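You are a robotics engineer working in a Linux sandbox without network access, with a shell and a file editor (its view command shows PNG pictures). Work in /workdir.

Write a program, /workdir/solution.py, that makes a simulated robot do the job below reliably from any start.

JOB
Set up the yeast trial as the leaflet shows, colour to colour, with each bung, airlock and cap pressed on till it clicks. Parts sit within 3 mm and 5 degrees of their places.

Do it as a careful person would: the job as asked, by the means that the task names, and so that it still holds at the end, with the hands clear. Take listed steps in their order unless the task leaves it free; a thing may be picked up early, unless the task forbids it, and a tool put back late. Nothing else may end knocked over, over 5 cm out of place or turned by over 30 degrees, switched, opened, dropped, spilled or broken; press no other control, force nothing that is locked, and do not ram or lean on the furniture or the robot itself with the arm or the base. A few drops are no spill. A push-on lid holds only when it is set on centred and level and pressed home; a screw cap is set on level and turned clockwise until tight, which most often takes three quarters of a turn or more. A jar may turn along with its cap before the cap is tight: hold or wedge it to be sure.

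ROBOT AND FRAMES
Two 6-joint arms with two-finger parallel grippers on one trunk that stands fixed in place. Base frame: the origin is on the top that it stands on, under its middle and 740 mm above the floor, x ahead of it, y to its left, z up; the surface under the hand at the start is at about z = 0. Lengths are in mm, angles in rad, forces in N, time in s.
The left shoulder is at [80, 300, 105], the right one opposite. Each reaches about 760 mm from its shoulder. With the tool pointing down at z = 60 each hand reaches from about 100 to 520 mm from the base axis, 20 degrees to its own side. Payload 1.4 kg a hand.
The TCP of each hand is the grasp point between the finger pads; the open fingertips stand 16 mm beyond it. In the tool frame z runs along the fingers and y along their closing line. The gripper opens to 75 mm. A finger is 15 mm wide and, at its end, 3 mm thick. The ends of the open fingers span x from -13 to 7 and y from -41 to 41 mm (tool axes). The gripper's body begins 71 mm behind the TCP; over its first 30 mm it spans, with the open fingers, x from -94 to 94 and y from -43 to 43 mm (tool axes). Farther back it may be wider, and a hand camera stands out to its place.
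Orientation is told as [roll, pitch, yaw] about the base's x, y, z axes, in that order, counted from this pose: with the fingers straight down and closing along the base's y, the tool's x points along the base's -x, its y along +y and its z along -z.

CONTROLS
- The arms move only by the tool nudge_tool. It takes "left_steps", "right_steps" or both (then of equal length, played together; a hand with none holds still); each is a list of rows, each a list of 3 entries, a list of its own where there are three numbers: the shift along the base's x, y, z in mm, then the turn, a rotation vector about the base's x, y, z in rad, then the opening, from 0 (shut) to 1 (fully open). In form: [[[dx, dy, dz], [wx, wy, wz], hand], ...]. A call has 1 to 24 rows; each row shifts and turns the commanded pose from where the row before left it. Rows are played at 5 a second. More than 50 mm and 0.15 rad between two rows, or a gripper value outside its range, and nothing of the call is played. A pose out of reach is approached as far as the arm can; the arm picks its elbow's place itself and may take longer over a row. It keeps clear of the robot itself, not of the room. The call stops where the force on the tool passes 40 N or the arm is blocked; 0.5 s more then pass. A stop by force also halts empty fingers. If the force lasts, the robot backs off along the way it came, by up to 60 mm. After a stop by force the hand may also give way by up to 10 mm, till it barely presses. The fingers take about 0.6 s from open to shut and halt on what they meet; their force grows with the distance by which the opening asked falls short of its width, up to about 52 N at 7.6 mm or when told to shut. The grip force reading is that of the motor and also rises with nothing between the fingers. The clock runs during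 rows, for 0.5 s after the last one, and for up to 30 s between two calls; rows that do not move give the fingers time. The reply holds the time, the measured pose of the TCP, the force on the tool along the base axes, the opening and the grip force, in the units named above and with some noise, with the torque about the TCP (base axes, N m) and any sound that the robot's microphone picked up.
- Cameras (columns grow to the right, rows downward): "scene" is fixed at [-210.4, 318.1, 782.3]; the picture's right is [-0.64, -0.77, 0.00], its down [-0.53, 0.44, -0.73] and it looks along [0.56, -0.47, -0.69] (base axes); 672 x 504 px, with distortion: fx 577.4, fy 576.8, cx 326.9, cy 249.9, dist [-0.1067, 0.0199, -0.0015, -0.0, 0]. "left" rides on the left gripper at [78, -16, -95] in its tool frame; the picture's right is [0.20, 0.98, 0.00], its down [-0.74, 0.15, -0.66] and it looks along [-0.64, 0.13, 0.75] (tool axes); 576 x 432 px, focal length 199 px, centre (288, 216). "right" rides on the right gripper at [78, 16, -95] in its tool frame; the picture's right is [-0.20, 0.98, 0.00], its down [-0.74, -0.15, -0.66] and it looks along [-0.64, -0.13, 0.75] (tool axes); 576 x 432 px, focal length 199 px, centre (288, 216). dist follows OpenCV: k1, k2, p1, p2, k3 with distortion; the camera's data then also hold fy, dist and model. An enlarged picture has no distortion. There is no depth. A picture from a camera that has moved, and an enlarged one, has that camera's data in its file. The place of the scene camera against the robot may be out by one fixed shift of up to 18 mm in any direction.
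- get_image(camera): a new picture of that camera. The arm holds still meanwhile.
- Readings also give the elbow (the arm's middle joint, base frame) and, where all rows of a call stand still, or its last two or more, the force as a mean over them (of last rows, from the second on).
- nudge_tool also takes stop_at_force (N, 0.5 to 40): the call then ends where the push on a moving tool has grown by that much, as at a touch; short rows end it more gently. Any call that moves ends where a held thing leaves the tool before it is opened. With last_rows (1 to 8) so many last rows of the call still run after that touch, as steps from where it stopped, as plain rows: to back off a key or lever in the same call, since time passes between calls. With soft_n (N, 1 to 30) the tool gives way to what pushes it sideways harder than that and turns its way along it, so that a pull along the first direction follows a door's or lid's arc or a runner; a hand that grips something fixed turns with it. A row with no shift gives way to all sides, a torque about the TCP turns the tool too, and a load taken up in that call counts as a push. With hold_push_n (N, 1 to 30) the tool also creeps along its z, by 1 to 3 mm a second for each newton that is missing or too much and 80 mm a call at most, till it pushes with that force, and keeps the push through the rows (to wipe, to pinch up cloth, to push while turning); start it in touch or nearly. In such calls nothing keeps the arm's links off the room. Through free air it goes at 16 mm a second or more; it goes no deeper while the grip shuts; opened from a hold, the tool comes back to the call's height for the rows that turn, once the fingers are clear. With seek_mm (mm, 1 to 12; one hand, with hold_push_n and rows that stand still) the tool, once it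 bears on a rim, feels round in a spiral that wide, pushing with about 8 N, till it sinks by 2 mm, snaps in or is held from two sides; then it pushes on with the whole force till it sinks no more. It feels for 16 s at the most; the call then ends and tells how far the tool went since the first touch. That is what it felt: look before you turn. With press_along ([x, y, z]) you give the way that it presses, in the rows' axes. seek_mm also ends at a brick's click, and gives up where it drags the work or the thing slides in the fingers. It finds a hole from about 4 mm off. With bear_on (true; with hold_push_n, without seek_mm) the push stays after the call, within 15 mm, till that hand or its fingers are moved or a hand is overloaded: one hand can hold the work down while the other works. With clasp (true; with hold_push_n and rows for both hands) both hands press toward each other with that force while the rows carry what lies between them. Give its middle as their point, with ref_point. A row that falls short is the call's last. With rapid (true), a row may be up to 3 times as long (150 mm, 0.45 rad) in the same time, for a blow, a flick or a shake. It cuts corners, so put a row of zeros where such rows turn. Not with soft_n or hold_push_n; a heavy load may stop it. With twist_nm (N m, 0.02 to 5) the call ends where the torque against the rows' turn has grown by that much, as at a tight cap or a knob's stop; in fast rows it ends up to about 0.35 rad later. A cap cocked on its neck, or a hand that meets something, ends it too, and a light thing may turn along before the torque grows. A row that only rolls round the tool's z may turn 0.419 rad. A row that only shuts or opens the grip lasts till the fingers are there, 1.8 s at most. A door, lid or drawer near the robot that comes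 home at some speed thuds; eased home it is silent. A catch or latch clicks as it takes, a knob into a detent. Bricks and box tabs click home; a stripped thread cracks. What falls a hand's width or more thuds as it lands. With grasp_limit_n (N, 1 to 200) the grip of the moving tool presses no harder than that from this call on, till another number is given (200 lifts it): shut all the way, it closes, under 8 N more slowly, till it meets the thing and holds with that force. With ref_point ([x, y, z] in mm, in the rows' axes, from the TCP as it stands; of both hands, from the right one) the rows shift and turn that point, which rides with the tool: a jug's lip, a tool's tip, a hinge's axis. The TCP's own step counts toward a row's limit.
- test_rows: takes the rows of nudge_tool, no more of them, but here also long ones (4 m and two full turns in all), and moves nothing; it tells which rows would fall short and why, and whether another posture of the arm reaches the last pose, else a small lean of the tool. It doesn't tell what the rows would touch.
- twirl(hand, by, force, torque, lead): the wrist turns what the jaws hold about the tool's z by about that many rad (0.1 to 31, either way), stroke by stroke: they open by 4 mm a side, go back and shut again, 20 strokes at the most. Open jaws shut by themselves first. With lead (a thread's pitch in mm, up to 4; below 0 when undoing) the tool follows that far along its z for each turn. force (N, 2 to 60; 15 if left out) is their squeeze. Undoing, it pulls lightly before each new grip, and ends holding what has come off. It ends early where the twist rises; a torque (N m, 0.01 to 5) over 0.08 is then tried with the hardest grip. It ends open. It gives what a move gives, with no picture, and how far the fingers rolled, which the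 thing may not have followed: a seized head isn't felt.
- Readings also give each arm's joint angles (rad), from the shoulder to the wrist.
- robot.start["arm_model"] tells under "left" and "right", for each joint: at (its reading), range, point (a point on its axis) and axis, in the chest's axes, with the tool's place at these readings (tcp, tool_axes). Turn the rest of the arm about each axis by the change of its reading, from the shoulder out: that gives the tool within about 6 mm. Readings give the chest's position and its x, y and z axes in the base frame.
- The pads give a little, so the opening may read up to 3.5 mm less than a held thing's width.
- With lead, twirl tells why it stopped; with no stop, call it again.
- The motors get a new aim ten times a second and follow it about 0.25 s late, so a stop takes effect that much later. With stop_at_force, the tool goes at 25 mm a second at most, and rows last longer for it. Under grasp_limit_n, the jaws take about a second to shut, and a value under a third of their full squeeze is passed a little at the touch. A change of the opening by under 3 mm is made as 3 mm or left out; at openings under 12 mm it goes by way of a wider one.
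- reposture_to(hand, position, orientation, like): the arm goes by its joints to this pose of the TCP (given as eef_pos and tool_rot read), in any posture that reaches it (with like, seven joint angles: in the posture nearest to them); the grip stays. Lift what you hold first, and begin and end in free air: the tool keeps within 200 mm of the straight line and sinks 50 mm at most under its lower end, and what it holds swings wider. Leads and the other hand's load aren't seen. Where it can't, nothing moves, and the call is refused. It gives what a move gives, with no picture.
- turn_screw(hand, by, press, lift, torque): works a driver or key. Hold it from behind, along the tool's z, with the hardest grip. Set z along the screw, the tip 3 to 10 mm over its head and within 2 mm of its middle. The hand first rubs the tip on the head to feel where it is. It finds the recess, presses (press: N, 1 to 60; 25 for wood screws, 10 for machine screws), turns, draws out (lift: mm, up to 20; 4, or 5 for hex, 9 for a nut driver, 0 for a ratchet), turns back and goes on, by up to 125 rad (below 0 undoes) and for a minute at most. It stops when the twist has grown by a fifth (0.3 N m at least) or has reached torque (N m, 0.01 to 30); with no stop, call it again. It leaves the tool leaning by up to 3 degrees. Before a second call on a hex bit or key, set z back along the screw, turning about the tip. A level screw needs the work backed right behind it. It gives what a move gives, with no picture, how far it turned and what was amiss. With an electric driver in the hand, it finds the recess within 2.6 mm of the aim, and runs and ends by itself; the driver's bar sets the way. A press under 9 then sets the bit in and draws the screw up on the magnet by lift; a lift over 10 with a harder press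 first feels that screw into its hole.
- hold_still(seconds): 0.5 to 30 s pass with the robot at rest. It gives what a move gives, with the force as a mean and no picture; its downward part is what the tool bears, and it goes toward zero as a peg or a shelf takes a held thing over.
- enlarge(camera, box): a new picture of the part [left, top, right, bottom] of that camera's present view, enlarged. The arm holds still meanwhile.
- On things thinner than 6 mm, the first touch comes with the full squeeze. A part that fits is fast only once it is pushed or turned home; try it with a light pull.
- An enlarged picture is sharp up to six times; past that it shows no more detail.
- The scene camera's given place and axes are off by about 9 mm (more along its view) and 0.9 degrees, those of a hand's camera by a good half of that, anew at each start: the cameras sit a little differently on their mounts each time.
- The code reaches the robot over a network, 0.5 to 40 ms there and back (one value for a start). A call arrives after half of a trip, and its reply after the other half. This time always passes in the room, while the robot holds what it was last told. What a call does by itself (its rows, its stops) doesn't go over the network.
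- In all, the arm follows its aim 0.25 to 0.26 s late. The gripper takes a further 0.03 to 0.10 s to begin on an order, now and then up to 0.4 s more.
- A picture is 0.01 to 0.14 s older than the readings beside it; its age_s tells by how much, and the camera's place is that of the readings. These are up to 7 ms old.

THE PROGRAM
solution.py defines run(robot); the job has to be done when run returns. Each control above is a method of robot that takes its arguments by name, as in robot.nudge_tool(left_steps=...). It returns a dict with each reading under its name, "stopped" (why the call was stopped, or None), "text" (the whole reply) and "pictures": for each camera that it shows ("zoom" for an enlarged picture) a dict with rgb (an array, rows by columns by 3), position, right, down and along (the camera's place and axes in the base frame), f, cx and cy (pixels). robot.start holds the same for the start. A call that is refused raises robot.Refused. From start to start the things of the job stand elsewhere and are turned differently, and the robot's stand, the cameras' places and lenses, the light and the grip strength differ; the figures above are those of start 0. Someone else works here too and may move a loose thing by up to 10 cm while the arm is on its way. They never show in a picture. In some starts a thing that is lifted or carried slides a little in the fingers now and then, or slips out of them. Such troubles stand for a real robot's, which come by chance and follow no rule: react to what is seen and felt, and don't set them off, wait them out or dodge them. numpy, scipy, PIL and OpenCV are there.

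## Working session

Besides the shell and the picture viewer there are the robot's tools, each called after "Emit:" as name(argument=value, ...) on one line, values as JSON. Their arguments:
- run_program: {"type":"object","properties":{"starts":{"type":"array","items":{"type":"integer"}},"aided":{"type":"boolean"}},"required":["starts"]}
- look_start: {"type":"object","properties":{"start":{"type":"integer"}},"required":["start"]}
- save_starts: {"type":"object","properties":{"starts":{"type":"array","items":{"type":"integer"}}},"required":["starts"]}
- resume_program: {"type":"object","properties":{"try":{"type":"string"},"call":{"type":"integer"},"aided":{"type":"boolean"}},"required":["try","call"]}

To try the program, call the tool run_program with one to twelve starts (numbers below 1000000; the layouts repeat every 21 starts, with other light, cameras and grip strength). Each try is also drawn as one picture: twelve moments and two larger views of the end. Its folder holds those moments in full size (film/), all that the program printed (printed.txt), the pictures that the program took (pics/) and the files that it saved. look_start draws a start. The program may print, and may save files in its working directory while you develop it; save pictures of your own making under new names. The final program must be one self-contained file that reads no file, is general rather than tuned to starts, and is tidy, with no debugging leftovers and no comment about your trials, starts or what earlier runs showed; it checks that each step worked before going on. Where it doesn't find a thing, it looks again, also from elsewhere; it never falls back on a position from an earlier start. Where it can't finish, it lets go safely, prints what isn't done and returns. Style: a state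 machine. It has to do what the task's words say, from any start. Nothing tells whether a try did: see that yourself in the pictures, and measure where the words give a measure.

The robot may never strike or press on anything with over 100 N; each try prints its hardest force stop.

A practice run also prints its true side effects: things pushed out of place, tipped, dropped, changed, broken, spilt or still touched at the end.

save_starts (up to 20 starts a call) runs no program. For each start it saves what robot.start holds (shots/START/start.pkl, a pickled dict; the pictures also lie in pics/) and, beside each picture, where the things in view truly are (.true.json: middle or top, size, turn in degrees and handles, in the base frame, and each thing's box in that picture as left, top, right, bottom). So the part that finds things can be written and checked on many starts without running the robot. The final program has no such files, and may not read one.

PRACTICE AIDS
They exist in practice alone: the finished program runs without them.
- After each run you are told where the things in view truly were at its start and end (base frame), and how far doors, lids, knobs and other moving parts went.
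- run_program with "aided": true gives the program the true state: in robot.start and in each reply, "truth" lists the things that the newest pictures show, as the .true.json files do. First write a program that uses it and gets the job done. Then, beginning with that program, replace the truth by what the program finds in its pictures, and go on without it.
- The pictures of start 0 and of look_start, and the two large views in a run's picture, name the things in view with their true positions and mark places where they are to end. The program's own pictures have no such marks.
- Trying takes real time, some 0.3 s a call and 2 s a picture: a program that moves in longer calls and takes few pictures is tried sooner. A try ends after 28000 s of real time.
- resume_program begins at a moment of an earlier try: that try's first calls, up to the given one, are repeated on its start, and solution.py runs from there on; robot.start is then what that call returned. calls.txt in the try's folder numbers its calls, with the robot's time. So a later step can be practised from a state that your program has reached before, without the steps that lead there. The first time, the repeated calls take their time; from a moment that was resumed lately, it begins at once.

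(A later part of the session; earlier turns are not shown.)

```bash
cd /workdir && cat m/a_head.py m/b_arm.py m/c_things.py
```

```text
"""Set up the yeast trial: bottles into the rack, then bungs, airlocks and dust caps.

The hand cameras survey the table and calibrate both arms. A state machine then takes the
parts one at a time: it plans a grasp, looks, grips, looks again, sets the part on its seat,
presses it home and checks the result.
"""
import itertools
import re
from collections import Counter
from contextlib import suppress
from copy import copy
from dataclasses import dataclass, replace
from enum import Enum, auto

import cv2
import numpy as np
from scipy import sparse
from scipy.ndimage import gaussian_filter1d, grey_opening, maximum_filter1d
from scipy.sparse.csgraph import connected_components
from scipy.spatial.distance import cdist
from scipy.spatial.transform import Rotation

DEG = np.pi / 180
UP = np.array([0.0, 0.0, 1.0])


class Trouble(Exception):
    """A step did not go as it should."""


class Barred(Trouble):
    """A move was not made, because the robot would not have played it to its end."""


# ---------------------------------------------------------------- rigid motions

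def shift(*xyz):
    pose = np.eye(4)
    pose[:3, 3] = np.ravel(xyz)
    return pose


def turn(axis, angle):
    """Turns about axis 0, 1 or 2, for one angle or an array of them."""
    angle = np.asarray(angle, float)
    pose = np.tile(np.eye(4), angle.shape + (1, 1))
    i, j = (axis + 1) % 3, (axis + 2) % 3
    pose[..., i, i] = pose[..., j, j] = np.cos(angle)
    pose[..., j, i], pose[..., i, j] = np.sin(angle), -np.sin(angle)
    return pose


def motion(step):
    """The pose of a shift step[:3] and a rotation vector step[3:]."""
    pose = shift(step[:3])
    pose[:3, :3] = Rotation.from_rotvec(step[3:]).as_matrix()
    return pose


def moved(pose, step):
    """The pose shifted, and turned about its own origin, along the base's axes."""
    result = motion(step)
    result[:3, :3] = result[:3, :3] @ pose[:3, :3]
    result[:3, 3] += pose[:3, 3]
    return result


def difference(start, end):
    """The step that moved() needs to get from start to end."""
    rotation = end[..., :3, :3] @ np.swapaxes(start[..., :3, :3], -1, -2)
    return np.concatenate([end[..., :3, 3] - start[..., :3, 3],
                           Rotation.from_matrix(rotation).as_rotvec()], -1)


def apply(pose, points):
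    return points @ np.swapaxes(pose[..., :3, :3], -1, -2) + pose[..., None, :3, 3]


def inverse(pose):
    return np.linalg.inv(pose)


def length(vectors):
    return np.linalg.norm(vectors, axis=-1)


def unit(vectors):
    return vectors / np.maximum(length(vectors), 1e-9)[..., None]


def upended(axis):
    """A rotation that takes z to the given direction."""
    return turn(2, np.arctan2(axis[1], axis[0])) @ turn(1, np.arccos(np.clip(axis[2], -1, 1)))


def lean(pose):
    """The angle between a pose's z and the vertical."""
    return np.arccos(np.clip(pose[..., 2, 2], -1, 1))


def respun(pose, like):
    """The pose turned about its own z, till it is as near as it can be to another."""
    m = pose[:3, :3].T @ like[:3, :3]
    return pose @ turn(2, np.arctan2(m[1, 0] - m[0, 1], m[0, 0] + m[1, 1]))

# ---------------------------------------------------------------- the arms

LOWER = np.array([-2.58, -1.536, -1.25, -1.536, -1.536, -2.059])
UPPER = np.array([2.58, 2.059, 1.4835, 1.536, 1.536, 2.059])
JOINT_AXES = (2, 1, 1, 1, 2, 0)
JOINT_PLACES = [shift(p) for p in
                ((0, 0, 0), (20, 0, 0), (0, 0, 264), (245, 0, 60), (74, 0, 0), (0, 0, 0))]
FLANGE = shift(166.25, 0, -44) @ turn(1, np.pi / 2)
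FINGERS_DOWN = turn(1, np.pi)
MASSES = ((1, 1.5, (0, 0, 132)), (2, 1.0, (122, 0, 30)), (3, 0.45, (74, 0, 0)),
          (4, 0.4, (20, 0, 0)), (5, 0.78, (74, 0, -12)))
JOINT_STIFFNESS = np.array([400, 350, 500, 13.5, 13.5, 13.5])  # N m / rad
DRAG = np.array([0.14, 0.22, 0.2, 0.65, 0.6, 0.6]) * DEG  # how far each joint trails its command
BACKLASH = DRAG * (1, 0, 0, 0, 0, 0)  # the part of this that the readings do not show
OPEN = 75.0

# How a real arm differs from its readings: usual value and spread of each parameter.
OFFSETS, STAND, MOUNT, SOFTNESS, PLAY = (slice(0, 6), slice(6, 12), slice(12, 18),
                                         slice(18, 24), 24)
FLAW_USUAL = np.r_[np.array([0, 0, -0.6, 1.3, 0, 0]) * DEG, 5, 1.5, -4, -0.15 * DEG, -1.2 * DEG, 0,
                   np.zeros(6), np.array([0, 0.045, 0.11, 0.15, 0.7, 0.7]) * DEG, 0.25 * DEG]
FLAW_SPREAD = np.r_[np.array([0.7, 0.8, 0.8, 2.5, 2, 3]) * DEG, 7, 4, 2, 0.3 * DEG, 0.5 * DEG, 1e-5,
                    6, 6, 6, np.full(3, 0.5 * DEG),
                    np.array([1e-3, 0.02, 0.05, 0.15, 0.3, 0.3]) * DEG, 0.1 * DEG]


def chain(angles):
    """The frames of the six links and of the tool, in the frame of the arm's foot."""
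    frames, frame = [], np.eye(4)
    for joint, (axis, place) in enumerate(zip(JOINT_AXES, JOINT_PLACES)):
        frame = frame @ place @ turn(axis, angles[..., joint])
        frames.append(frame)
    return np.stack(frames + [frame @ FLANGE], -3)


def unchain(tool):
    """The joint angles for tool poses in the frame of the arm's foot; NaN out of reach."""
    wrist = tool @ inverse(FLANGE)
    x, y, z = (wrist[..., k, 3] for k in range(3))
    swing = np.arctan2(y, x)
    m = turn(2, -swing) @ wrist
    pitch = np.arctan2(-m[..., 2, 0], m[..., 0, 0])
    out, up = np.hypot(x, y) - 20 - 74 * np.cos(pitch), z + 74 * np.sin(pitch)
    upper, fore, span = 264.0, np.hypot(245, 60), np.hypot(out, up)
    with np.errstate(invalid='ignore'):
        rise = np.arctan2(up, out) + np.arccos((upper**2 + span**2 - fore**2) / (2 * upper * span))
    shoulder = np.pi / 2 - rise
    elbow = (np.arctan2(60, 245) - shoulder
             - np.arctan2(up - upper * np.sin(rise), out - upper * np.cos(rise)))
    return np.stack([swing, shoulder, elbow, pitch - shoulder - elbow,
                     np.arcsin(np.clip(m[..., 1, 0], -1, 1)),
                     np.arctan2(-m[..., 1, 2], m[..., 1, 1])], -1)


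def joint_torques(frames, point, force):
    """The torques (N m) that a force at a point puts on the six joints."""
    axes = np.stack([frames[..., j, :3, axis] for j, axis in enumerate(JOINT_AXES)], -2)
    levers = point[..., None, :] - frames[..., :6, :3, 3]
    return (axes * np.cross(levers, force)).sum(-1) / 1000


def load_torques(angles, push, gravity=9.81):
    """The torques of the arm's weight, and of what the tool meets as it pushes down."""
    frames = chain(angles)
    forces = [(link, -gravity * mass, centre) for link, mass, centre in MASSES] + [(6, push, (0, 0, 0))]
    return sum(joint_torques(frames, (frames[..., link, :, :] @ np.r_[centre, 1])[..., :3], force * UP)
               * (np.arange(6) <= link) for link, force, centre in forces if force)


def yielding(angles, push):
    """How far the motors give way as the tool pushes down with this force."""
    return load_torques(angles, push, 0) / JOINT_STIFFNESS


def leeway(angles):
    """How far the nearest joint is from its stop; the wrist bends less far on a stretched arm."""
    room = np.minimum(angles - LOWER, UPPER - angles)
    room[..., 3] -= 0.45 * np.maximum(-0.7 - angles[..., 2], 0)
    return np.nan_to_num(room.min(-1), nan=-1.0)


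def row_of_balls(start, end, radius, count):
    return [(*p, radius) for p in np.linspace(start, end, count)]


def finger_balls():
    """Balls (x, y, z, r) that fill one finger whose pad lies in the plane y = 0."""
    balls = []
    for z in (14.5, 9, 3, -4, -12, -21, -31, -42, -55):
        back = np.interp(z, (-50, -43, -30, -7, 16), (-95, -68, -48, -25, -5))
        r = np.interp(z, (-52, -30, -10, 16), (24, 14, 7, 3)) / 2
        count = int((7 - back) / (6 + r)) + 2
        balls += row_of_balls((back + r, r, z), (7 - r, r, z), r, count)
    edges = row_of_balls((3, 8, -22), (3, 25, -56), 5, 4) + row_of_balls((3, 4, -22), (3, 4, -56), 4, 4)
    return np.array(balls + edges)


FINGER = finger_balls()
PALM = np.array([ball for y in (-33, -11, 11, 33)
                 for ball in row_of_balls((-86, y, -75), (-4, y, -75), 13, 5)]
                + row_of_balls((-44, 0, -100), (-44, 0, -180), 31, 4) + [(-83, 0, -96, 18)])
LINKS = {1: np.array(row_of_balls((0, 0, 115), (0, 0, 215), 42, 3)),
         2: np.array(row_of_balls((0, 0, 5), (55, 0, 55), 54, 2)
                     + row_of_balls((100, 0, 60), (210, 0, 60), 33, 4)
                     + row_of_balls((55, 0, 13), (245, 0, 60), 42, 6)),
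         3: np.array([(10, 0, 45, 34), (45, 0, 65, 34), (74, 0, 55, 35), (74, 0, 85, 35)])}
WRIST = len(LINKS[1]) + len(LINKS[2])  # the number of the wrist's first ball
# The balls that the robot keeps its hand out of, round the arm's foot and round its upper arm.
FOOT = np.array(row_of_balls((-5, 0, -105), (-5, 0, -25), 68, 4))
UPPER_ARM = np.array(row_of_balls((0, 0, 0), (0, 0, 264), 58, 7))


class Arm:
    """One arm: its calibrated model and what is known of its present state."""

    def __init__(self, name, start):
        self.name, self.side = name, 1 if name == 'left' else -1
        self.foot = shift(60, 300 * self.side, 105)
        self.rest = np.array([1.1 * self.side, -0.3, -0.25, 1.0, 0.0, 0.0])
        self.flaws = FLAW_USUAL.copy()
        self.level = np.eye(4)
        self.white = np.ones(3)
        self.held = self.grasp = None
        self.barred = []            # postures that the robot has declined to take
        self.push = 0.0             # the force with which it is told to push down
        self.heading = np.zeros(6)  # from -1 to 1: which way the command strains at each joint
        self.update(start)
        self.aim, self.opening = self.reading, OPEN
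        self.mount = inverse(self.reading) @ camera_pose(start['pictures'][name])

    def update(self, reply):
        roll, pitch, yaw = reply[self.name + '_tool_rot']
        self.reading = (shift(reply[self.name + '_eef_pos']) @ turn(2, yaw) @ turn(1, pitch)
                        @ turn(0, roll) @ FINGERS_DOWN)
        self.angles = self.motor_angles(self.reading) - BACKLASH * self.heading
        self.width = reply[self.name + '_grip_width']
        self.force = np.array(reply.get(self.name + '_mean force', reply[self.name + '_ft_force']))
        if self.held:
            self.held.pose = self.tool() @ inverse(self.grasp)

    def motor_angles(self, reading):
        return unchain(inverse(self.foot) @ reading)

    def motor_pose(self, angles):
        return self.foot @ chain(angles)[..., 6, :, :]

    def stand(self, flaws):
        return self.level @ self.foot @ motion(flaws[STAND])

    def sag(self, angles, flaws):
        torques = load_torques(angles, self.push)
        sag = flaws[OFFSETS] + flaws[SOFTNESS] * torques
        sag[..., 1] += flaws[PLAY] * np.tanh(torques[..., 1] / 0.4)
        return sag

    def frames(self, angles, flaws=None):
        """The true frames of the links and the tool at these motor angles."""
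        flaws = self.flaws if flaws is None else flaws
        return self.stand(flaws) @ chain(angles + self.sag(angles, flaws))

    def tool(self, angles=None):
        return self.frames(self.angles if angles is None else angles)[..., 6, :, :]

    def camera(self, angles, flaws=None):
        flaws = self.flaws if flaws is None else flaws
        return self.frames(angles, flaws)[..., 6, :, :] @ self.mount @ motion(flaws[MOUNT])

    def solve(self, tool):
        """The motor angles that bring the tool to these true poses."""
        true = unchain(inverse(self.stand(self.flaws)) @ tool)
        return true - self.sag(true - self.sag(true, self.flaws), self.flaws)

    def lag(self):
        """How far the joints trail their commands."""
        return np.nan_to_num(self.motor_angles(self.aim) - self.angles)

    def command(self, reading):
        change = np.nan_to_num(self.motor_angles(reading) - self.motor_angles(self.aim))
        self.aim, self.heading = reading, np.clip(self.heading + change / DRAG, -1, 1)

    def rows(self, steps):
        return {self.name + '_steps': [[step[:3].tolist(), step[3:].tolist(), self.opening / OPEN]
                                       for step in steps]}

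    def hand_balls(self, opening):
        fingers = [(FINGER + (0, opening / 2, 0, 0)) * (1, side, 1, 1) for side in (1, -1)]
        camera = row_of_balls((0, 0, -120), (64, -14 * self.side, -118), 14, 4)
        return np.vstack([*fingers, PALM, camera, (84, -16 * self.side, -110, 22)])

    def balls(self, angles, opening):
        """Centres and radii of balls that fill the arm, from the shoulder to the hand."""
        frames = self.frames(angles)
        groups = {**LINKS, 6: self.hand_balls(opening)}
        centres = [apply(frames[..., link, :, :], group[:, :3]) for link, group in groups.items()]
        return np.concatenate(centres, -2), np.vstack(list(groups.values()))[:, 3]

    def own_gap(self, angles, centres, radii):
        """For each posture, the narrowest gap from these balls to the arm's foot and upper arm."""
        links = ((self.foot, FOOT), (self.frames(angles)[:, 1], UPPER_ARM))
        return np.min([(length(centres[:, :, None] - apply(frame, group[:, :3])[..., None, :, :])
                        - radii[:, None] - group[:, 3]).min((1, 2)) for frame, group in links], 0)


def camera_pose(picture):
    pose = shift(picture['position'])
    axes = np.array([picture[key] for key in ('right', 'down', 'along')]).T
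    pose[:3, :3] = Rotation.from_matrix(axes).as_matrix()
    return pose


# ---------------------------------------------------------------- the things

COLOURS = ('red', 'yellow', 'blue')
KINDS = ('bottle', 'bung', 'airlock', 'cap')


def rings(*profile):
    """Points on circles (radius, height) about z."""
    around = np.linspace(0, 2 * np.pi, 48, endpoint=False)
    return np.vstack([np.c_[r * np.cos(around), r * np.sin(around), np.full(48, z)]
                      for r, z in profile])


def block(long, wide, high):
    return np.array(list(itertools.product((-long / 2, long / 2), (-wide / 2, wide / 2), (0, high))))


@dataclass
class Shape:
    """A kind of thing, in its own frame: z is up when it is in its place, from its lowest point."""
    solids: list            # (bottom, top, half length, half width, radius)
    coloured: list          # convex pieces that show its colour
    middle: float           # the height of the middle of these
    profile: tuple = ()     # lines of (radius, height) along which a round part shows edges
    within: tuple = ()      # more such lines, which show through its clear wall
    shown: tuple = ()       # the least shares of these edges, and of its colour, that show it
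    width: float = 0.0      # between the pads
    grips: tuple = ()       # (height on the axis, x and z of that point in the tool's frame)
    far_grips: tuple = ()   # (a width, and grips of that width) for a part that is hard to reach
    squeeze: float = 0.0    # the force to hold it with
    soft: bool = False      # whether it gives between the fingers
    sinks: float = 0.0      # how far it goes into or over its seat
    catch: float = 0.0      # how far short of that it may rest before it is pressed
    force: float = 0.0      # the hardest push with which it is pressed
    clench: float = 0.0     # the force to hold it with meanwhile
    twist: float = 0.0      # how far it is twisted in its seat if it does not snap

    @property
    def height(self):
        return max(solid[1] for solid in self.solids)


def drums(*stack):
    return [(bottom, top, 0, 0, radius) for bottom, top, radius in stack]


SHAPES = {
    'bottle': Shape(
        drums((0, 96, 28), (96, 102, 25.5), (102, 107, 21), (107, 128, 17.4)),
        [rings((28.2, 42), (28.2, 78.4))], 60,
        ([(28.2, 42), (28.2, 78.2)], [(17.4, 107), (17.4, 128), (14, 128)]),
        ([(27.9, 82.1)], [(13.3, 107)], [(13.3, 127.1)]),
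        shown=(0.4, 0), width=35, grips=((119, -1, 7),), far_grips=[(35, (119, -1, 11))],
        squeeze=50, sinks=32),
    'bung': Shape(
        drums((0, 14, 13), (14, 28, 19)),
        [rings((19, 14), (19, 28)), rings((11.5, 0), (13, 14))], 21,
        ([(11.2, 0)], [(19, 14), (19, 28), (6.7, 28), (4.8, 26.4)]),
        shown=(0.48, 0.6), width=38, grips=((22, 0, 10), (19, 0, 12)),
        far_grips=[(38, (21, 0, 12), (21, -3, 17))],
        squeeze=9, soft=True, sinks=14, catch=6, force=30, clench=45, twist=70 * DEG),
    'airlock': Shape(
        drums((0, 23, 4.6), (23, 29, 12.5), (29, 88, 17)),
        [rings((10, 23), (17, 29), (17, 88))], 56,
        ([(3.4, 0), (4.6, 2.7), (4.6, 23), (12, 23), (17, 29), (17, 88), (15.4, 88)],),
        ([(10.5, 35), (10.4, 71.6)],),
        shown=(0.3, 0.22), width=34, grips=((58, -1, 6), (76, -1, 8), (38, -1, 8)),
        far_grips=[(34, (52, -1, 12), (36, -1, 13), (82, -1, 13)), (9, (13, -1, 13), (7, -1, 13))],
        squeeze=40, sinks=24, catch=3, force=28, clench=45),
    'cap': Shape(
        drums((0, 16, 20.4)),
        [rings((20.4, 0), (20.4, 14.8), (19.2, 16))], 8,
        ([(17.35, 1.25)], [(18.6, 0)], [(20.4, 0), (20.4, 14.8), (19.2, 16)]),
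        shown=(0.56, 0.7), width=41, grips=((10, 1, 12), (6, 1, 12)),
        far_grips=[(41, (11, 1, 12), (11, -3, 16.5), (12, -7, 20))],
        squeeze=8, soft=True, sinks=11, catch=3, force=20, clench=17),
    'rack': Shape([(0, 40, 145, 45, 0), (0, 6, 170, 14, 0)], [block(290, 90, 40)], 20),
    'stand': Shape([(0, 28, 85, 25, 0)], [block(170, 50, 28)], 14),
    'leaflet': Shape([(-170, 0, 153, 225, 0)], [], 0),
}
LEAFLET_LEAN = 30 * DEG
WELLS, WELL_FLOOR = (-95.0, 0.0, 95.0), 8.0


@dataclass(eq=False)
class Thing:
    kind: str
    colour: str
    pose: np.ndarray
    home: bool = False

    def __str__(self):
        return f'{self.colour} {self.kind}'

    @property
    def shape(self):
        return SHAPES[self.kind]

    @property
    def middle(self):
        return self.pose[:3, 3] + self.shape.middle * self.pose[:3, 2]

    def at(self, pose):
        return Thing(self.kind, self.colour, pose)

    def flipped(self):
        """The thing turned end for end, which leaves the outline of its colour much the same."""
        return self.at(self.pose @ shift(0, 0, 2 * self.shape.middle) @ turn(1, np.pi))

    def solids(self, padding=0.0):
        return [solid(self.pose @ shift(0, 0, (bottom + top) / 2),
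                      (x, y, (top - bottom) / 2), radius, padding)
                for bottom, top, x, y, radius in self.shape.solids]

    def balls(self):
        """Balls (x, y, z, r) along the skin of a round part, in its own frame."""
        return np.vstack([np.c_[rings((radius - 3, z))[::4], np.full(12, 3.0)]
                          for bottom, top, _, _, radius in self.shape.solids
                          for z in np.linspace(bottom + 3, top - 3, int(top - bottom + 22) // 16)])


def solid(pose, half, radius=0.0, padding=0.0):
    """A box with rounded upright edges, as one row of numbers; a drum is such a box too."""
    return np.r_[pose[:3, 3], pose[:3, :3].ravel(), half, radius, padding]


def gaps(centres, radii, solids):
    """For each set of balls, the narrowest gap to the solids; wide gaps are only bounded."""
    solids = np.array(solids)
    points, radii = centres.reshape(-1, 3), np.broadcast_to(radii, centres.shape[:-1]).ravel()
    sizes = length(solids[:, 12:15] + solids[:, 15:16] * (0.71, 0.71, 0)) + solids[:, 16]
    table = cdist(points, solids[:, :3]) - sizes - radii[:, None]
    i, k = np.nonzero(table < 30)
    near = solids[k]
    local = np.einsum('ni,nij->nj', points[i] - near[:, :3], near[:, 3:12].reshape(-1, 3, 3))
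    x, y, z = (np.abs(local) - near[:, 12:15]).T
    across = (np.hypot(np.maximum(x, 0), np.maximum(y, 0)) + np.minimum(np.maximum(x, y), 0)
              - near[:, 15])
    table[i, k] = (np.hypot(np.maximum(across, 0), np.maximum(z, 0))
                   + np.minimum(np.maximum(across, z), 0) - near[:, 16] - radii[i])
    return table.reshape(len(centres), -1).min(1)


def rod(start, end, radius, padding):
    start, end = np.array(start, float), np.array(end, float)
    return solid(shift((start + end) / 2) @ upended(unit(end - start)),
                 (0, 0, length(end - start) / 2), radius, padding)


TRUNK = [rod((-5, 0, 0), (-5, 0, 110), 55, 8), rod((-10, 0, 90), (-170, 0, 550), 30, 15),
         rod((-125, 0, 560), (-125, 0, 800), 110, 15),
         *(rod((60, y, 0), (60, y, 130), 48, 4) for y in (300, -300)),
         *(solid(shift(60, y, 0), (42, 102, 10), 0, 6) for y in (300, -300))]
```

```bash
cd /workdir && cat m/g_plan.py m/h_robot.py
```

```text
# ---------------------------------------------------------------- free space

CEILING = 282.0  # nothing on the table is taller
STAND_OFF = 50.0  # the length of the straight way to and from a grasp
STEPS_OFF = np.linspace(0.2, 1, 5) * STAND_OFF
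JOINT_LEVERS = np.array([500, 450, 350, 220, 170, 110.0])


def apart(postures, others):
    """About how far the hand moves between each of the postures and each of the others."""
    return cdist(postures * JOINT_LEVERS, others * JOINT_LEVERS)


class World:
    """What is known of the table, and the ways that are free for the arms."""

    def __init__(self, arms):
        self.arms = arms
        self.things, self.wells = {}, None
        self.doubt = CEILING  # below this height there may be things that are not known
        self.setbacks = Counter()  # for each part, how often handling it has gone wrong
        self.random = np.random.default_rng(1)

    def other(self, arm):
        return self.arms[arm is self.arms[0]]

    def parts(self):
        return [thing for thing in self.things.values() if thing.kind in KINDS]

    def missing(self):
        """The kinds and colours of the parts whose place is not known."""
        return [(kind, colour) for kind in KINDS for colour in COLOURS
                if f'{colour} {kind}' not in self.things]

    def missing_height(self):
        return max((max(SHAPES[kind].height, 42) for kind, _ in self.missing()), default=0)

    def support(self, part):
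        """The thing that a part goes into or onto."""
        below = KINDS.index(part.kind) - 1
        return self.things.get('cork rack' if below < 0 else f'{part.colour} {KINDS[below]}')

    def seat(self, part):
        """The pose that a part has when it is home."""
        support = self.support(part)
        if part.kind == 'bottle':
            return support.pose @ self.wells[part.colour]
        return support.pose @ shift(0, 0, support.shape.height - part.shape.sinks)

    def gap(self, part):
        """How far a part that is on its seat is from home; infinite if it is not on its seat."""
        off = inverse(self.seat(part)) @ part.pose
        on_seat = length(off[:2, 3]) < 4.5 and lean(off) < 12 * DEG
        return off[2, 3] if on_seat and off[2, 3] < part.shape.catch + 5 else np.inf

    def foreseen(self, part):
        """The world as it may be when a part's turn comes: all others up to its kind are home."""
        later = copy(self)
        later.things = dict(self.things)
        for kind, colour in itertools.product(KINDS[:KINDS.index(part.kind) + 1], COLOURS):
            other = Thing(kind, colour, np.eye(4), home=True)
            if str(other) != str(part):
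                other.pose, later.things[str(other)] = later.seat(other), other
        return later

    def obstacles(self, arm, leave_out=(), parked=False):
        other = self.other(arm)
        centres, radii = other.balls(other.rest if parked else other.angles, OPEN)
        solids = TRUNK + [solid(shift(centre), (0, 0, radius), radius, 25)
                          for k, (centre, radius) in enumerate(zip(centres, radii))
                          if radius > 15 or k % 9 == 0]
        for thing in self.things.values():
            if thing not in leave_out and thing is not arm.held:
                solids += thing.solids(6 if thing.kind == 'leaflet' else 0)
        return solids

    def clearance(self, arm, angles, opening, solids, load=None):
        """The narrowest gap round the arm and its load (a part and its grasp), per posture."""
        result = np.full(len(angles), -99.0)
        valid = np.nonzero(leeway(angles) > -0.3)[0]
        for some in np.array_split(valid, len(valid) // 200 + 1) if len(valid) else ():
            centres, radii = arm.balls(angles[some], opening)
            if load:
                part, grasp = load
                balls = part.balls()
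                poses = arm.tool(angles[some]) @ inverse(grasp)
                centres = np.concatenate([centres, apply(poses, balls[:, :3])], 1)
                radii = np.r_[radii, balls[:, 3]]
            height = centres[..., 2] - radii
            height -= self.doubt * (length(centres[..., :2] - arm.foot[:2, 3]) + radii > 170)
            height *= np.where(radii < 4, 3, 1)  # fingertips may come closer to the table
            result[some] = np.min([gaps(centres, radii, solids), height.min(1),
                                   arm.own_gap(angles[some], centres[:, WRIST:], radii[WRIST:]),
                                   centres[..., 0].min(1) + 160], 0)
            if arm.barred:
                away = apart(angles[some], np.array(arm.barred)).min(1)
                result[some] = np.minimum(result[some], away / 3 - 10)
            if load and part.kind == 'bottle':
                result[some[lean(poses) > max(20 * DEG, lean(part.pose) + 5 * DEG)]] = -99.0
        return result

    def way_out(self, arm, tool, opening, solids, load=None):
        """The best direction for a straight move away from a pose of the tool, and the room on it."""
        ways = unit(np.array([UP - 0.8 * tool[:3, 2], UP, 0.3 * UP - tool[:3, 2]]))
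        if load:
            balls = load[0].balls()
            if gaps(apply(tool @ inverse(load[1]), balls[:, :3])[None], balls[:, 3], solids)[0] < -3:
                ways, load = UP[None], None  # it sits in something
        postures = arm.solve(np.array([shift(way * step) @ tool for way in ways for step in STEPS_OFF]))
        room = np.minimum(self.clearance(arm, postures, opening, solids, load),
                          60 * leeway(postures) - 1).reshape(len(ways), -1).clip(-6, 6)
        best = (room.min(1) + room.mean(1) / 10).argmax()
        return ways[best], room[best]

    def waypoints(self, ends, count):
        """Random postures round the way between two; most keep the hand's attitude."""
        random = self.random
        blend = np.clip(random.uniform(-0.5, 1.5, (count, 2)), 0, 1)[:, [0, 1, 1, 1, 1, 1]]
        sizes = random.uniform(0.05, 0.7, (count, 3)) * (random.random((count, 3)) < (0.6, 1, 0.4))
        scatter = random.normal(size=(count, 6)) * sizes[:, [0, 1, 1, 2, 2, 2]]
        scatter[:, 3] -= scatter[:, 1:3].sum(1)
        postures = ends[0] + blend * (ends[1] - ends[0]) + scatter
        return postures[leeway(postures) > 0.05]

    def route(self, arm, goal, opening):
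        """Postures that lead freely from the arm's present one to the goal, or None.

        Paths grow from both ends till they meet; the margin shrinks if they are slow to.
        """
        solids, load = self.obstacles(arm), arm.held and (arm.held, arm.grasp)
        ends = np.array([arm.angles, goal])
        room = self.clearance(arm, ends, opening, solids, load)

        def free(postures):
            near_end = np.minimum(room, 0.6 * margin) - 1.5 + 0.004 * margin * apart(postures, ends)
            return (self.clearance(arm, postures, opening, solids, load)
                    > np.minimum(margin, near_end.min(1)))

        def passable(starts, stops):
            spans, clear = length((stops - starts) * JOINT_LEVERS), np.ones(len(stops), bool)
            for count in 2 ** np.arange(8):
                some, shares = clear & (spans > 14 * count), (np.arange(count)[:, None] + 0.5) / count
                postures = starts[some, None] + shares * (stops - starts)[some, None]
                clear[some] = free(postures.reshape(-1, 6)).reshape(-1, count).all(1)
            return clear

        def tips(tree):
            return np.array([path[-1] for path in tree])

        def cost(path):
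            return (length(np.diff(path, axis=0) * JOINT_LEVERS) + 40).sum()

        trees = [[[end]] for end in ends]
        for margin, count in ((25, 0), (25, 60), (25, 200), (18, 300), (14, 500), (10, 800)):
            nodes = self.waypoints(ends, count)
            nodes = nodes[free(nodes)]
            for tree in trees:
                direct = passable(tips(tree)[[0] * len(nodes)], nodes)
                parents = np.where(direct, 0, apart(nodes, tips(tree)).argmin(1))
                joined = direct.copy()
                joined[parents > 0] = passable(tips(tree)[parents[parents > 0]], nodes[parents > 0])
                tree += [tree[parent] + [node] for parent, node in zip(parents[joined], nodes[joined])]
            first, second = map(tips, trees)
            distances = apart(first, second)
            pairs = np.unique([(0, 0), *enumerate(distances.argmin(1)),
                               *zip(distances.argmin(0), itertools.count())], axis=0)
            pairs = pairs[passable(first[pairs[:, 0]], second[pairs[:, 1]])]
            if len(pairs):
                return min((trees[0][i] + trees[1][k][::-1] for i, k in pairs), key=cost)[1:-1] + [goal]
        return None

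    def viewpoints(self, arm, targets, count, distance, facing):
        """Unlike postures that together give the best sight of the targets, in a handy order."""
        low, high = (-1.7, -0.7, -1.1, -1.3, -1.3, -1.9), (1.7, 1.5, 1.2, 1.4, 1.3, 1.9)
        angles = self.random.uniform(low, high, (8000, 6))
        tools = arm.tool(angles)
        angles = angles[(tools[:, 2, 3] > max(110, self.doubt)) & (tools[:, 2, 2] < 0.1)
                        & (np.abs(tools[:, 1, 3]) < 640) & (leeway(angles) > 0.05)]
        room = self.clearance(arm, angles, OPEN, self.obstacles(arm))
        angles = angles[room > (14 if self.doubt == CEILING else 35)]
        lens, cameras = View(arm, WIDE), arm.camera(angles)
        seen = lens.shows(apply(lens.pose @ inverse(cameras), targets), 25)
        sight = cameras[:, None, :3, 3] - targets
        worth = (seen * np.minimum(1, distance / length(sight)) ** 2
                 * np.clip(1.5 * unit(sight) @ facing, 0, 1))
        need, novelty, chosen = np.ones(len(targets)), np.ones(len(angles)), []
        for _ in range(count):
            best = np.argmax(worth @ need * novelty)
            chosen.append(angles[best])
            need *= 1 - 0.75 * np.sqrt(worth[best])
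            novelty *= 1 - 0.9 * np.exp(-(length((angles - angles[best])[:, 1:]) / 0.9) ** 2)
            novelty[best] = 0
        tour = [arm.angles]
        while chosen:
            tour.append(chosen.pop(apart(np.array(chosen), tour[-1][None]).argmin()))
        return tour[1:]


# ---------------------------------------------------------------- moving and looking

STROKE, STROKE_PACE = 16.0, 2.0  # the length of a fine move, and of each of its rows


class Rig:
    """The robot's controls in terms of the calibrated arms."""

    def __init__(self, robot):
        self.robot = robot
        self.arms = [Arm(name, robot.start) for name in ('left', 'right')]
        self.world = World(self.arms)
        self.snaps = 0

    def call(self, control, **arguments):
        """Uses one of the robot's controls, and listens for parts that snap home."""
        try:
            reply = getattr(self.robot, control)(**arguments)
        except self.robot.Refused as refusal:
            raise Trouble(f'a call was refused: {refusal}') from refusal
        self.snaps += any('snap' in line or 'click' in line
                          for line in reply['text'].splitlines() if line.startswith('heard'))
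        return reply

    def nudge(self, arm, steps, **options):
        """Plays one call's rows. Tells whether all of them were played."""
        reply = self.call('nudge_tool', **arm.rows(steps), **options)
        for each in self.arms:
            each.update(reply)
        self.reply = reply  # DEV
        trace(self, arm, reply)  # DEV
        if reply['stopped'] or re.search('measured one|out of reach', reply['text']):
            log('STOP', reply['stopped'], [k for k in reply if k not in self.robot.start and 'mean' not in k and 'allow' not in k])  # DEV
            arm.aim, arm.heading = arm.reading, np.zeros(6)
            return False
        return True

    def play(self, arm, readings, **options):
        """Commands these poses in turn, and asks first whether the robot will. Tells whether it did."""
        aims = [arm.aim]
        for reading in readings:
            start, step = aims[-1], difference(aims[-1], reading)
            count = int(max(length(step[:3]) / 49, length(step[3:]) / 0.148)) + 1
            aims += [moved(start, step * (k + 1) / count) for k in range(count)]
        for first in range(0, len(aims) - 1, 24):
            some = np.array(aims[first:first + 25])
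            steps = difference(some[:-1], some[1:])
            verdict = self.call('test_rows', **arm.rows(steps))['text']
            if short := re.search(r'fall short: rows? ([\d, ]*\d)', verdict):
                log('BARRED', arm.name, len(steps), verdict[:230], arm.motor_angles(some[int(short[1].split(',')[0])]) / DEG)  # DEV
                arm.barred += [arm.motor_angles(some[int(row)]) for row in short[1].split(',')]
                raise Barred(f'the {arm.name} arm would fall short')
            for aim in some[1:]:
                arm.command(aim)
            if not self.nudge(arm, steps, **options):
                return False
        return True

    def sweep(self, arm, postures, pace=1.0):
        """Goes through the postures, easing into and out of each."""
        path = [arm.angles]
        for goal in postures:
            start = path[-1]
            trail = arm.motor_pose(np.linspace(start, goal, 9))
            steps = difference(trail[:-1], trail[1:])
            size = 8 * max(length(steps[:, :3]).max() / 48, length(steps[:, 3:]).max() / 0.145)
            share = np.linspace(0, 1, int(1.3 * size / pace) + 3)[1:, None]
            share -= 0.3 * np.sin(2 * np.pi * share) / (2 * np.pi)
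            path += [*(start + (goal - start) * share), goal]
        if not self.play(arm, arm.motor_pose(np.array(path[1:]))):
            raise Trouble(f'the {arm.name} arm was stopped on its way')

    def travel(self, arm, goal):
        for _ in range(4):
            postures = self.world.route(arm, goal, max(arm.opening, arm.width))
            if postures is None:
                break
            with suppress(Barred):
                return self.sweep(arm, postures, 0.7 if arm.held else 1.0)
        raise Trouble(f'the {arm.name} arm finds no free way')

    def follow(self, arm, postures, lag=None, **options):
        """Goes through nearby postures. Tells whether nothing stopped the arm.

        The commands run ahead by lag, or else by as much as the joints are likely to trail.
        """
        if not leeway(postures).min() > -3 * DEG:
            raise Trouble(f'the {arm.name} arm cannot reach there')
        if lag is None:
            turning = np.abs(postures[-1] - arm.angles) > DRAG / 2
            heading = np.sign(np.diff([arm.angles, *postures], axis=0))
            lag = arm.lag() + turning * DRAG * (heading - arm.heading)
        aims = postures + lag - yielding(postures, arm.push)
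        return self.play(arm, arm.motor_pose(np.clip(aims, LOWER, UPPER)), **options)

    def glide(self, arm, tool, step=10.0, **options):
        """Moves the tool straight to a true pose, by this many millimetres a row."""
        start = arm.tool()
        change = difference(start, tool)
        count = int(max(length(change[:3]) / step, length(change[3:]) / (0.008 * step))) + 1
        poses = np.array([moved(start, change * (k + 1) / count) for k in range(count)])
        return self.follow(arm, arm.solve(poses), **options)

    def creep(self, arm, step):
        """Goes on from the end of a stroke, at its pace."""
        return self.glide(arm, shift(step) @ arm.tool(), STROKE_PACE, lag=arm.lag())

    def stroke(self, arm, goal, way=UP, gain=1.0):
        """Backs off along a way, and brings the tool or its load to a true pose at a steady pace.

        Friction ends all such strokes alike, so each makes good what the one before it missed.
        """
        grasp = arm.grasp if arm.held else np.eye(4)
        start = arm.tool() @ inverse(grasp)
        step = difference(start, goal)
        step[3:] *= length(step[3:]) > 1.2 * DEG
        back = np.r_[STROKE / 2, STROKE:-1:-STROKE_PACE]
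        postures = arm.solve(np.array([shift(each * way) for each in back])
                             @ moved(start, gain * step) @ grasp)
        postures[:, 0] -= 4 * BACKLASH[0] * back / STROKE
        if not self.follow(arm, postures, arm.lag()):
            raise Trouble(f'the {arm.name} hand met something')

    def bear(self, arm, tool, push, lag):
        """Pushes down with this force from a true pose, or from where the tool is if that is lower."""
        arm.push = push
        tool = shift(min(0, arm.tool()[2, 3] - tool[2, 3]) * UP) @ tool
        return self.follow(arm, arm.solve(tool[None]), lag)

    def settle(self, arm, tool, way=UP, within=1.5):
        """Brings the empty hand to a true pose."""
        if not self.glide(arm, tool, 5):
            raise Trouble(f'the {arm.name} hand met something')
        first = difference(arm.tool(), tool); tries = 0  # DEV
        for gain in (1, 1, 0.5):
            if length(difference(arm.tool(), tool)[:3]) > within:
                self.stroke(arm, tool, way, gain)
                tries += 1  # DEV
        log('   settle', first[:3], first[3:] / DEG, tries, difference(arm.tool(), tool) / [1, 1, 1, DEG, DEG, DEG])  # DEV

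    def set_fingers(self, arm, opening, **options):
        arm.opening = min(opening, OPEN)
        self.nudge(arm, np.zeros((1, 6)), **options)

    def parked(self, arm):
        return np.abs(arm.angles - arm.rest).max() < 0.1

    def park(self, arm):
        if not self.parked(arm):
            self.travel(arm, arm.rest)

    def look(self, arm):
        picture = self.call('get_image', camera=arm.name)['pictures'][arm.name]
        return View(arm, picture, self.world.other(arm))

    def tour(self, arm, targets, count, distance, facing=UP):
        """Views of the targets from as many of this number of postures as the arm gets to."""
        views = []
        self.park(self.world.other(arm))
        for posture in self.world.viewpoints(arm, targets, count, distance, facing):
            with suppress(Trouble):
                self.travel(arm, posture)
                views.append(self.look(arm))
        return views

    def zoom(self, arm, points):
        """An enlarged view of the points, or None where they lie outside the picture."""
        lens = View(arm, WIDE)
        pixels = lens.project(points[lens.shows(points, past_hand=False)])[0]
        if len(pixels) < len(points) / 2:
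            return None
        low, high = pixels.min(0), pixels.max(0)
        half = lens.size / 2 * np.clip(((high - low + 24) / lens.size).max() * 1.1, 1 / 6, 0.9)
        middle = np.clip((low + high) / 2, half, lens.size - half)
        box = np.r_[middle - half, middle + half].round().astype(int).tolist()
        picture = self.call('enlarge', camera=arm.name, box=box)['pictures']['zoom']
        return View(arm, picture, self.world.other(arm))
```

```bash
cd /workdir && cat m/j_grasp.py m/i_survey.py
```

```text
# ---------------------------------------------------------------- choosing grasps

SPIN = 6 * DEG
SPINS = turn(2, np.arange(60) * SPIN)
HOVER = 8.0                        # how far over its seat a part is first lined up
WIDE_GAP, NARROW_GAP = 22.0, 14.0  # how much wider than a part the fingers take and leave it
DETOUR_COST = 6.0                  # of putting a part down on the way, to take it anew


@dataclass
class Grasps:
    """Poses of the tool in a part's frame: before the fingers shut, and once they have turned it."""
    before: np.ndarray
    after: np.ndarray
    costs: np.ndarray
    width: float
    gap: float = WIDE_GAP

    def shut(self, costs):
        return replace(self, before=self.after, costs=costs)


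def grasps(arm, part, grips, width, gap=WIDE_GAP, tilt_step=10, skews=(0,), cost=0.0):
    """The ways in which the hand fits round a part at these grips; the first grips cost least."""
    choices = list(itertools.product(enumerate(grips), range(-180, 180, tilt_step), skews))
    before, after = (np.array([shift(0, 0, height) @ turn(0, share * skew * DEG)
                               @ turn(1, np.pi - tilt * DEG) @ shift(-x, 0, -z)
                               for (_, (height, x, z)), tilt, skew in choices]) for share in (1, 0))
    costs = np.array([cost + 0.6 * rank + abs(skew) / 12 for (rank, _), _, skew in choices])
    fits = np.ones(len(choices), bool)
    for poses, wider, least in ((before, gap, 2), (after, 2, 0)):
        hand = arm.hand_balls(width + wider)
        fits &= gaps(apply(poses, hand[:, :3]), hand[:, 3], part.at(np.eye(4)).solids()) > least
    return Grasps(before[fits], after[fits], costs[fits], width, gap)


def firm_grasps(arm, part):
    return grasps(arm, part, part.shape.grips, part.shape.width)


def stretched_grasps(arm, part):
    """Sets of grasps that reach farther, and are only good for bringing a part nearer."""
    skews = (0, -12, 12, -24, 24) if part.kind == 'airlock' else (0,)
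    return [grasps(arm, part, grips, width, NARROW_GAP + 2, 2, skews, 3 + 2 * rank)
            for rank, (width, *grips) in enumerate(part.shape.far_grips)]


@dataclass
class Stance:
    """A pose of the tool at a part, and the direction in which the open hand leaves it."""
    cost: float
    arm: Arm
    tool: np.ndarray
    way: np.ndarray
    grasp: np.ndarray
    width: float
    opening: float


class Stances:
    """The ways in which an arm can 'take', 'leave' or 'seat' a part in one pose."""

    def __init__(self, world, arm, part, pose, role, choices):
        self.world, self.arm, self.role = world, arm, role
        self.part, self.pose, self.grasps = part, pose, choices
        self.opening = choices.width + (choices.gap if role == 'take' else NARROW_GAP)
        self.solids = world.obstacles(arm, [part], parked=True)
        useful = np.isfinite(choices.costs)
        self.tools = pose @ SPINS @ choices.before[:, None]
        angles, slant = np.full(self.tools.shape[:2] + (6,), np.nan), np.abs(self.tools[..., 2, 1])
        angles[useful] = arm.solve(self.tools[useful])
        valid = (leeway(angles) > 0.04) & (slant < 0.6)
        angles = angles[valid]
        room = world.clearance(arm, angles, self.opening, self.solids)
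        push = max(3, part.shape.force * (role == 'seat'))
        self.costs, self.ways = np.full(valid.shape, np.inf), {}
        self.costs[valid] = (np.interp(room, (-1, 3, 6, 12, 25), (12, 3.3, 1.7, 0.8, 0.4), left=np.inf)
                             + 0.2 / leeway(angles) + 10 * slant[valid]
                             + length(yielding(angles, push) * (6, 6, 6, 6, 12, 12)))
        whims = world.random.uniform(0, min(world.setbacks[str(part)], 3), len(choices.costs))
        self.costs += (choices.costs + whims)[:, None]  # after a setback, other grasps get a turn
        if role == 'seat':
            ahead = [np.roll(np.isfinite(self.costs), k, 1)
                     for k in range(int(part.shape.twist / SPIN) + 1)]
            self.costs += 1.7 * SPIN * (~np.logical_and.accumulate(ahead)).sum(0)

    def elsewhere(self, pose, role):
        """The stances in another pose of the part, with those grasps that are of use in this one."""
        choices = self.grasps.shut(np.where(np.isfinite(self.costs.min(1)), 0, np.inf))
        return Stances(self.world, self.arm, self.part, pose, role, choices)

    def best(self, index):
        """The cheapest stance with one grasp that can also be reached and left, or None."""
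        grasp = self.grasps.after[index]
        while np.isfinite(self.costs[index].min()):
            key = (index, self.costs[index].argmin())
            if key not in self.ways:
                self.ways[key] = self.way(self.tools[key], grasp)
            if self.ways[key] is not None:
                return Stance(self.costs[key], self.arm, self.tools[key], self.ways[key], grasp,
                              self.grasps.width, self.opening)
            self.costs[key] = np.inf
        return None

    def cheapest(self):
        """The cheapest stance with any of the grasps, or None."""
        while np.isfinite(least := self.costs.min(initial=np.inf)):
            stance = self.best(self.costs.min(1).argmin())
            if stance and stance.cost <= least:
                return stance
        return None

    def way(self, tool, grasp):
        """The direction in which the hand comes and goes, or None where it has no room."""
        world, arm, part = self.world, self.arm, self.part
        if self.role == 'seat':
            rise = np.linspace(0, part.shape.sinks + HOVER + STROKE, 5)
            postures = arm.solve(np.array([shift(each * UP) @ tool for each in rise]))
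            if (leeway(postures).min() < 0.03
                    or world.clearance(arm, postures, self.opening, self.solids).min() < 3):
                return None
        elif world.way_out(arm, tool, self.grasps.width, self.solids, (part, grasp))[1].min() < 1:
            return None
        way, room = world.way_out(arm, tool, self.opening, self.solids + part.at(self.pose).solids())
        return way if room.min() > 1 else None


# ---------------------------------------------------------------- planning moves

@dataclass
class Move:
    """A plan to take a part with one arm and to 'seat', 'refit' or 'leave' it at a goal."""
    cost: float
    part: Thing
    take: Stance
    goal: np.ndarray
    role: str


def cheapest(choices):
    return min(filter(None, choices), key=lambda choice: choice.cost, default=None)


def pair_up(take, leave):
    """The cheapest move that has the same grasp in both poses, or None."""
    while True:
        totals = take.costs.min(1) + leave.costs.min(1)
        index = totals.argmin()
        if np.isinf(totals[index]):
            return None
        start, end = take.best(index), leave.best(index)
        if start and end and start.cost + end.cost <= totals[index]:
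            return Move(totals[index], take.part, start, leave.pose, leave.role)


def resting_places(world, part):
    """Poses on roomy spots between the arms: as the part should lie, and else as it does lie.

    A part that is upside down is turned over in two moves, so it should lie on its side.
    """
    lying = part.kind == 'airlock' or (part.kind != 'bottle' and lean(part.pose) > 135 * DEG)
    tilts = [lying * np.pi / 2]
    if abs(lean(part.pose) - tilts[0]) > 20 * DEG and not any(arm.held for arm in world.arms):
        tilts.append(lean(part.pose))
    solids = TRUNK + [each for thing in world.things.values() for each in thing.solids()
                      if all(thing is not arm.held for arm in world.arms)]
    spots = np.array(list(itertools.product(range(160, 461, 30), range(-360, 361, 30), [0.0])))
    room = gaps(spots[:, None] + 15 * UP, 0, solids)
    worth = np.minimum(room, 100) - 0.15 * length(spots - (300, 0, 0)) - 999 * (room < 58)
    for _ in range(8):
        spot = spots[worth.argmax()]
        if worth.max() < -500:
            return
        worth[length(spots - spot) < 110] = -999
        for tilt in tilts:
            for yaw in range(0, 360, 30) if np.sin(tilt) > 0.2 else (0,):
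                pose = shift(spot) @ turn(2, yaw * DEG) @ turn(1, tilt) @ shift(0, 0, -part.shape.height / 2)
                yield shift(0, 0, -resting_height(part.shape, pose)) @ pose


def in_the_way(world, part):
    """The loose parts that lie where a part is to go."""
    balls = part.balls()
    centres = apply(world.seat(part), balls[:, :3])[None]
    return [other for other in world.parts() if not other.home and other is not part
            and gaps(centres, balls[:, 3], other.solids())[0] < 2]


def plan_seating(world, part):
    """The move that brings a part to its seat, or takes hold of it there if it is not yet home."""
    if in_the_way(world, part):
        return None
    seat = world.seat(part)
    role = 'take' if np.isinf(world.gap(part)) else 'seat'
    takes = [Stances(world, arm, part, part.pose, role, firm_grasps(arm, part)) for arm in world.arms]
    if role == 'take':
        return cheapest(pair_up(take, take.elsewhere(seat, 'seat')) for take in takes)
    stance = cheapest(take.cheapest() for take in takes)
    return stance and Move(0.0, part, stance, seat, 'refit')


def ways_to_take(world, part):
    """Sets of stances at a part; with stretched grasps where the firm ones are poor."""
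    takes = [Stances(world, arm, part, part.pose, 'take', firm_grasps(arm, part)) for arm in world.arms]
    firm = cheapest(take.cheapest() for take in takes)
    if not firm or firm.cost > DETOUR_COST:
        takes += [Stances(world, arm, part, part.pose, 'take', choices)
                  for arm in world.arms for choices in stretched_grasps(arm, part)]
    return [take for take in takes if take.cheapest()]


def plan_detour(world, part):
    """A move to a resting place; if it can be, to one from which the part can later be seated."""
    takes, later, moves = ways_to_take(world, part), world.foreseen(part), []
    seats = [Stances(later, arm, part, later.seat(part), 'seat', firm_grasps(arm, part))
             for arm in world.arms]
    for pose in resting_places(world, part):
        first = cheapest(pair_up(take, take.elsewhere(pose, 'leave')) for take in takes)
        if first:
            second = cheapest(pair_up(seat.elsewhere(pose, 'take'), seat) for seat in seats)
            moves.append(replace(first, cost=DETOUR_COST + first.cost / 2 + (second.cost if second else 99)))
        if sum(move.cost < 99 for move in moves) >= (8 if lean(pose) > DEG else 2):
            break
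    return cheapest(moves)


def plan_vacating(world, part):
    """A detour for a part that lies in another one's seat."""
    return cheapest(plan_detour(world, other) for other in in_the_way(world, part))


def plan_clearing(world, part):
    """A detour for a neighbour that keeps the hand from a part."""
    others = [other for other in world.parts() if other is not part and not other.home]
    for other in sorted(others, key=lambda other: length(other.middle - part.middle))[:4]:
        cleared = copy(world)
        cleared.things = {name: thing for name, thing in world.things.items() if thing is not other}
        if ways_to_take(cleared, part) and (move := plan_detour(world, other)):
            return move
    return None


def plan_ahead(world, part):
    """A move that helps a part which would be hard to seat from where it is when its turn comes."""
    later = world.foreseen(part)
    direct = plan_seating(later, part)
    if in_the_way(later, part) or (direct and direct.cost < 2 * DETOUR_COST):
        return None
    move = cheapest([direct, plan_detour(world, part)]) or plan_clearing(world, part)
    return None if move is direct else move

# ---------------------------------------------------------------- the survey

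class Survey:
    """Calibrates the arms and fills the world with what stands on the table."""

    def __init__(self, rig):
        self.rig, self.arms, self.world = rig, rig.arms, rig.world
        self.views = []

    def run(self):
        """Looks from above the tallest thing till all is found, then closer."""
        world = self.world
        for arm in self.arms:
            self.rig.sweep(arm, [np.r_[arm.angles[0], arm.rest[1:]]])
        table = table_grid(50).reshape(-1, 3)
        for count in (12, 7, 7):
            self.tour(table[table[:, 1] < 500], count, 300)
            if len(world.things) == 3 + len(KINDS) * len(COLOURS):
                break
        if not {'cork rack', 'white leaflet'} <= set(world.things):
            raise Trouble('the rack or the leaflet is not to be seen')
        world.doubt = world.missing_height()
        self.tour(np.array([thing.middle for thing in world.things.values()
                            if thing.kind != 'leaflet']), 10, 200)
        world.wells = self.read_labels()

    def read_labels(self):
        """Reads the rack's labels; where they are not clear, it looks at its sides from nearer."""
        rack, things = self.world.things['cork rack'], self.world.things.values()
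        front = np.sign(-rack.middle @ rack.pose[:3, 1])
        for side in (front, -front) * 3:
            if wells := find_wells(rack, self.views, things):
                return wells
            labels = label_points(rack, side)[:, 2]
            for arm in self.arms:
                self.views += self.rig.tour(arm, labels, 3, 200, side * rack.pose[:3, 1])
        raise Trouble("the rack's labels cannot be read")

    def tour(self, targets, count, distance):
        """Each arm looks at the targets on its side from several postures."""
        for arm in sorted(self.arms, key=lambda arm: self.rig.parked(arm)):
            own = targets[(length(targets - arm.foot[:3, 3]) < REACH)
                          & (targets[:, 1] * arm.side > -260)]
            self.views += self.rig.tour(arm, own, count, distance)
        self.find(self.calibrate())

    def calibrate(self):
        for arm in self.arms:
            own = [view for view in self.views if view.arm is arm]
            arm.white = table_white(own)
            arm.mount = moved(arm.mount, np.median(
                [difference(arm.mount, inverse(view.reading) @ view.reported) for view in own], 0))
        for view in self.views:
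            view.place()
        return calibrate(self.arms, self.views)

    def find(self, points):
        """Finds the things anew, after a calibration."""
        leaflet, rack = find_leaflet(points), find_block('rack', 'cork', self.views)
        stand = rack and find_block('stand', 'wood', self.views, [rack])
        found = [thing for thing in (leaflet, rack, stand) if thing]
        for usual, colour in itertools.product((True, False), COLOURS):
            have = [thing.kind for thing in found if thing.colour == colour]
            if kinds := [kind for kind in KINDS if kind not in have]:
                found += [part for _, part in find_parts(self.views, colour, kinds, found, usual)]
        self.world.things = {str(thing): thing for thing in found}
        self.level(found)

    def level(self, things):
        """Makes the plane that the things stand on z = 0."""
        standing = [thing for thing in things if thing.kind not in ('leaflet', 'airlock')
                    and lean(thing.pose) < 2 * DEG]
        feet = np.array([fit(thing, best_views(thing, self.views, 8), ON_TABLE * (1, 1, 5, 1, 1, 1))
                         [0][:3, 3] for thing in standing]).reshape(-1, 3)
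        terms, weights = np.c_[feet[:, 1], -feet[:, 0], np.ones(len(feet))], np.ones(len(feet))
        for _ in range(10):
            plane = np.linalg.solve(terms.T * weights @ terms + np.diag([1e4, 1e4, 0.01]),
                                    terms.T * weights @ -feet[:, 2])
            weights = 1 / (1 + (terms @ plane + feet[:, 2]) ** 2)
        log('level', plane * [57, 57, 1], (terms @ plane + feet[:, 2]).round(1))  # DEV
        correction = motion([0, 0, plane[2], plane[0], plane[1], 0])
        for arm in self.arms:
            arm.level = correction @ arm.level
        for view in self.views:
            view.place()
        for thing in things:
            thing.pose = shift(apply(correction, thing.pose[:3, 3])[0] - thing.pose[:3, 3]) @ thing.pose
```

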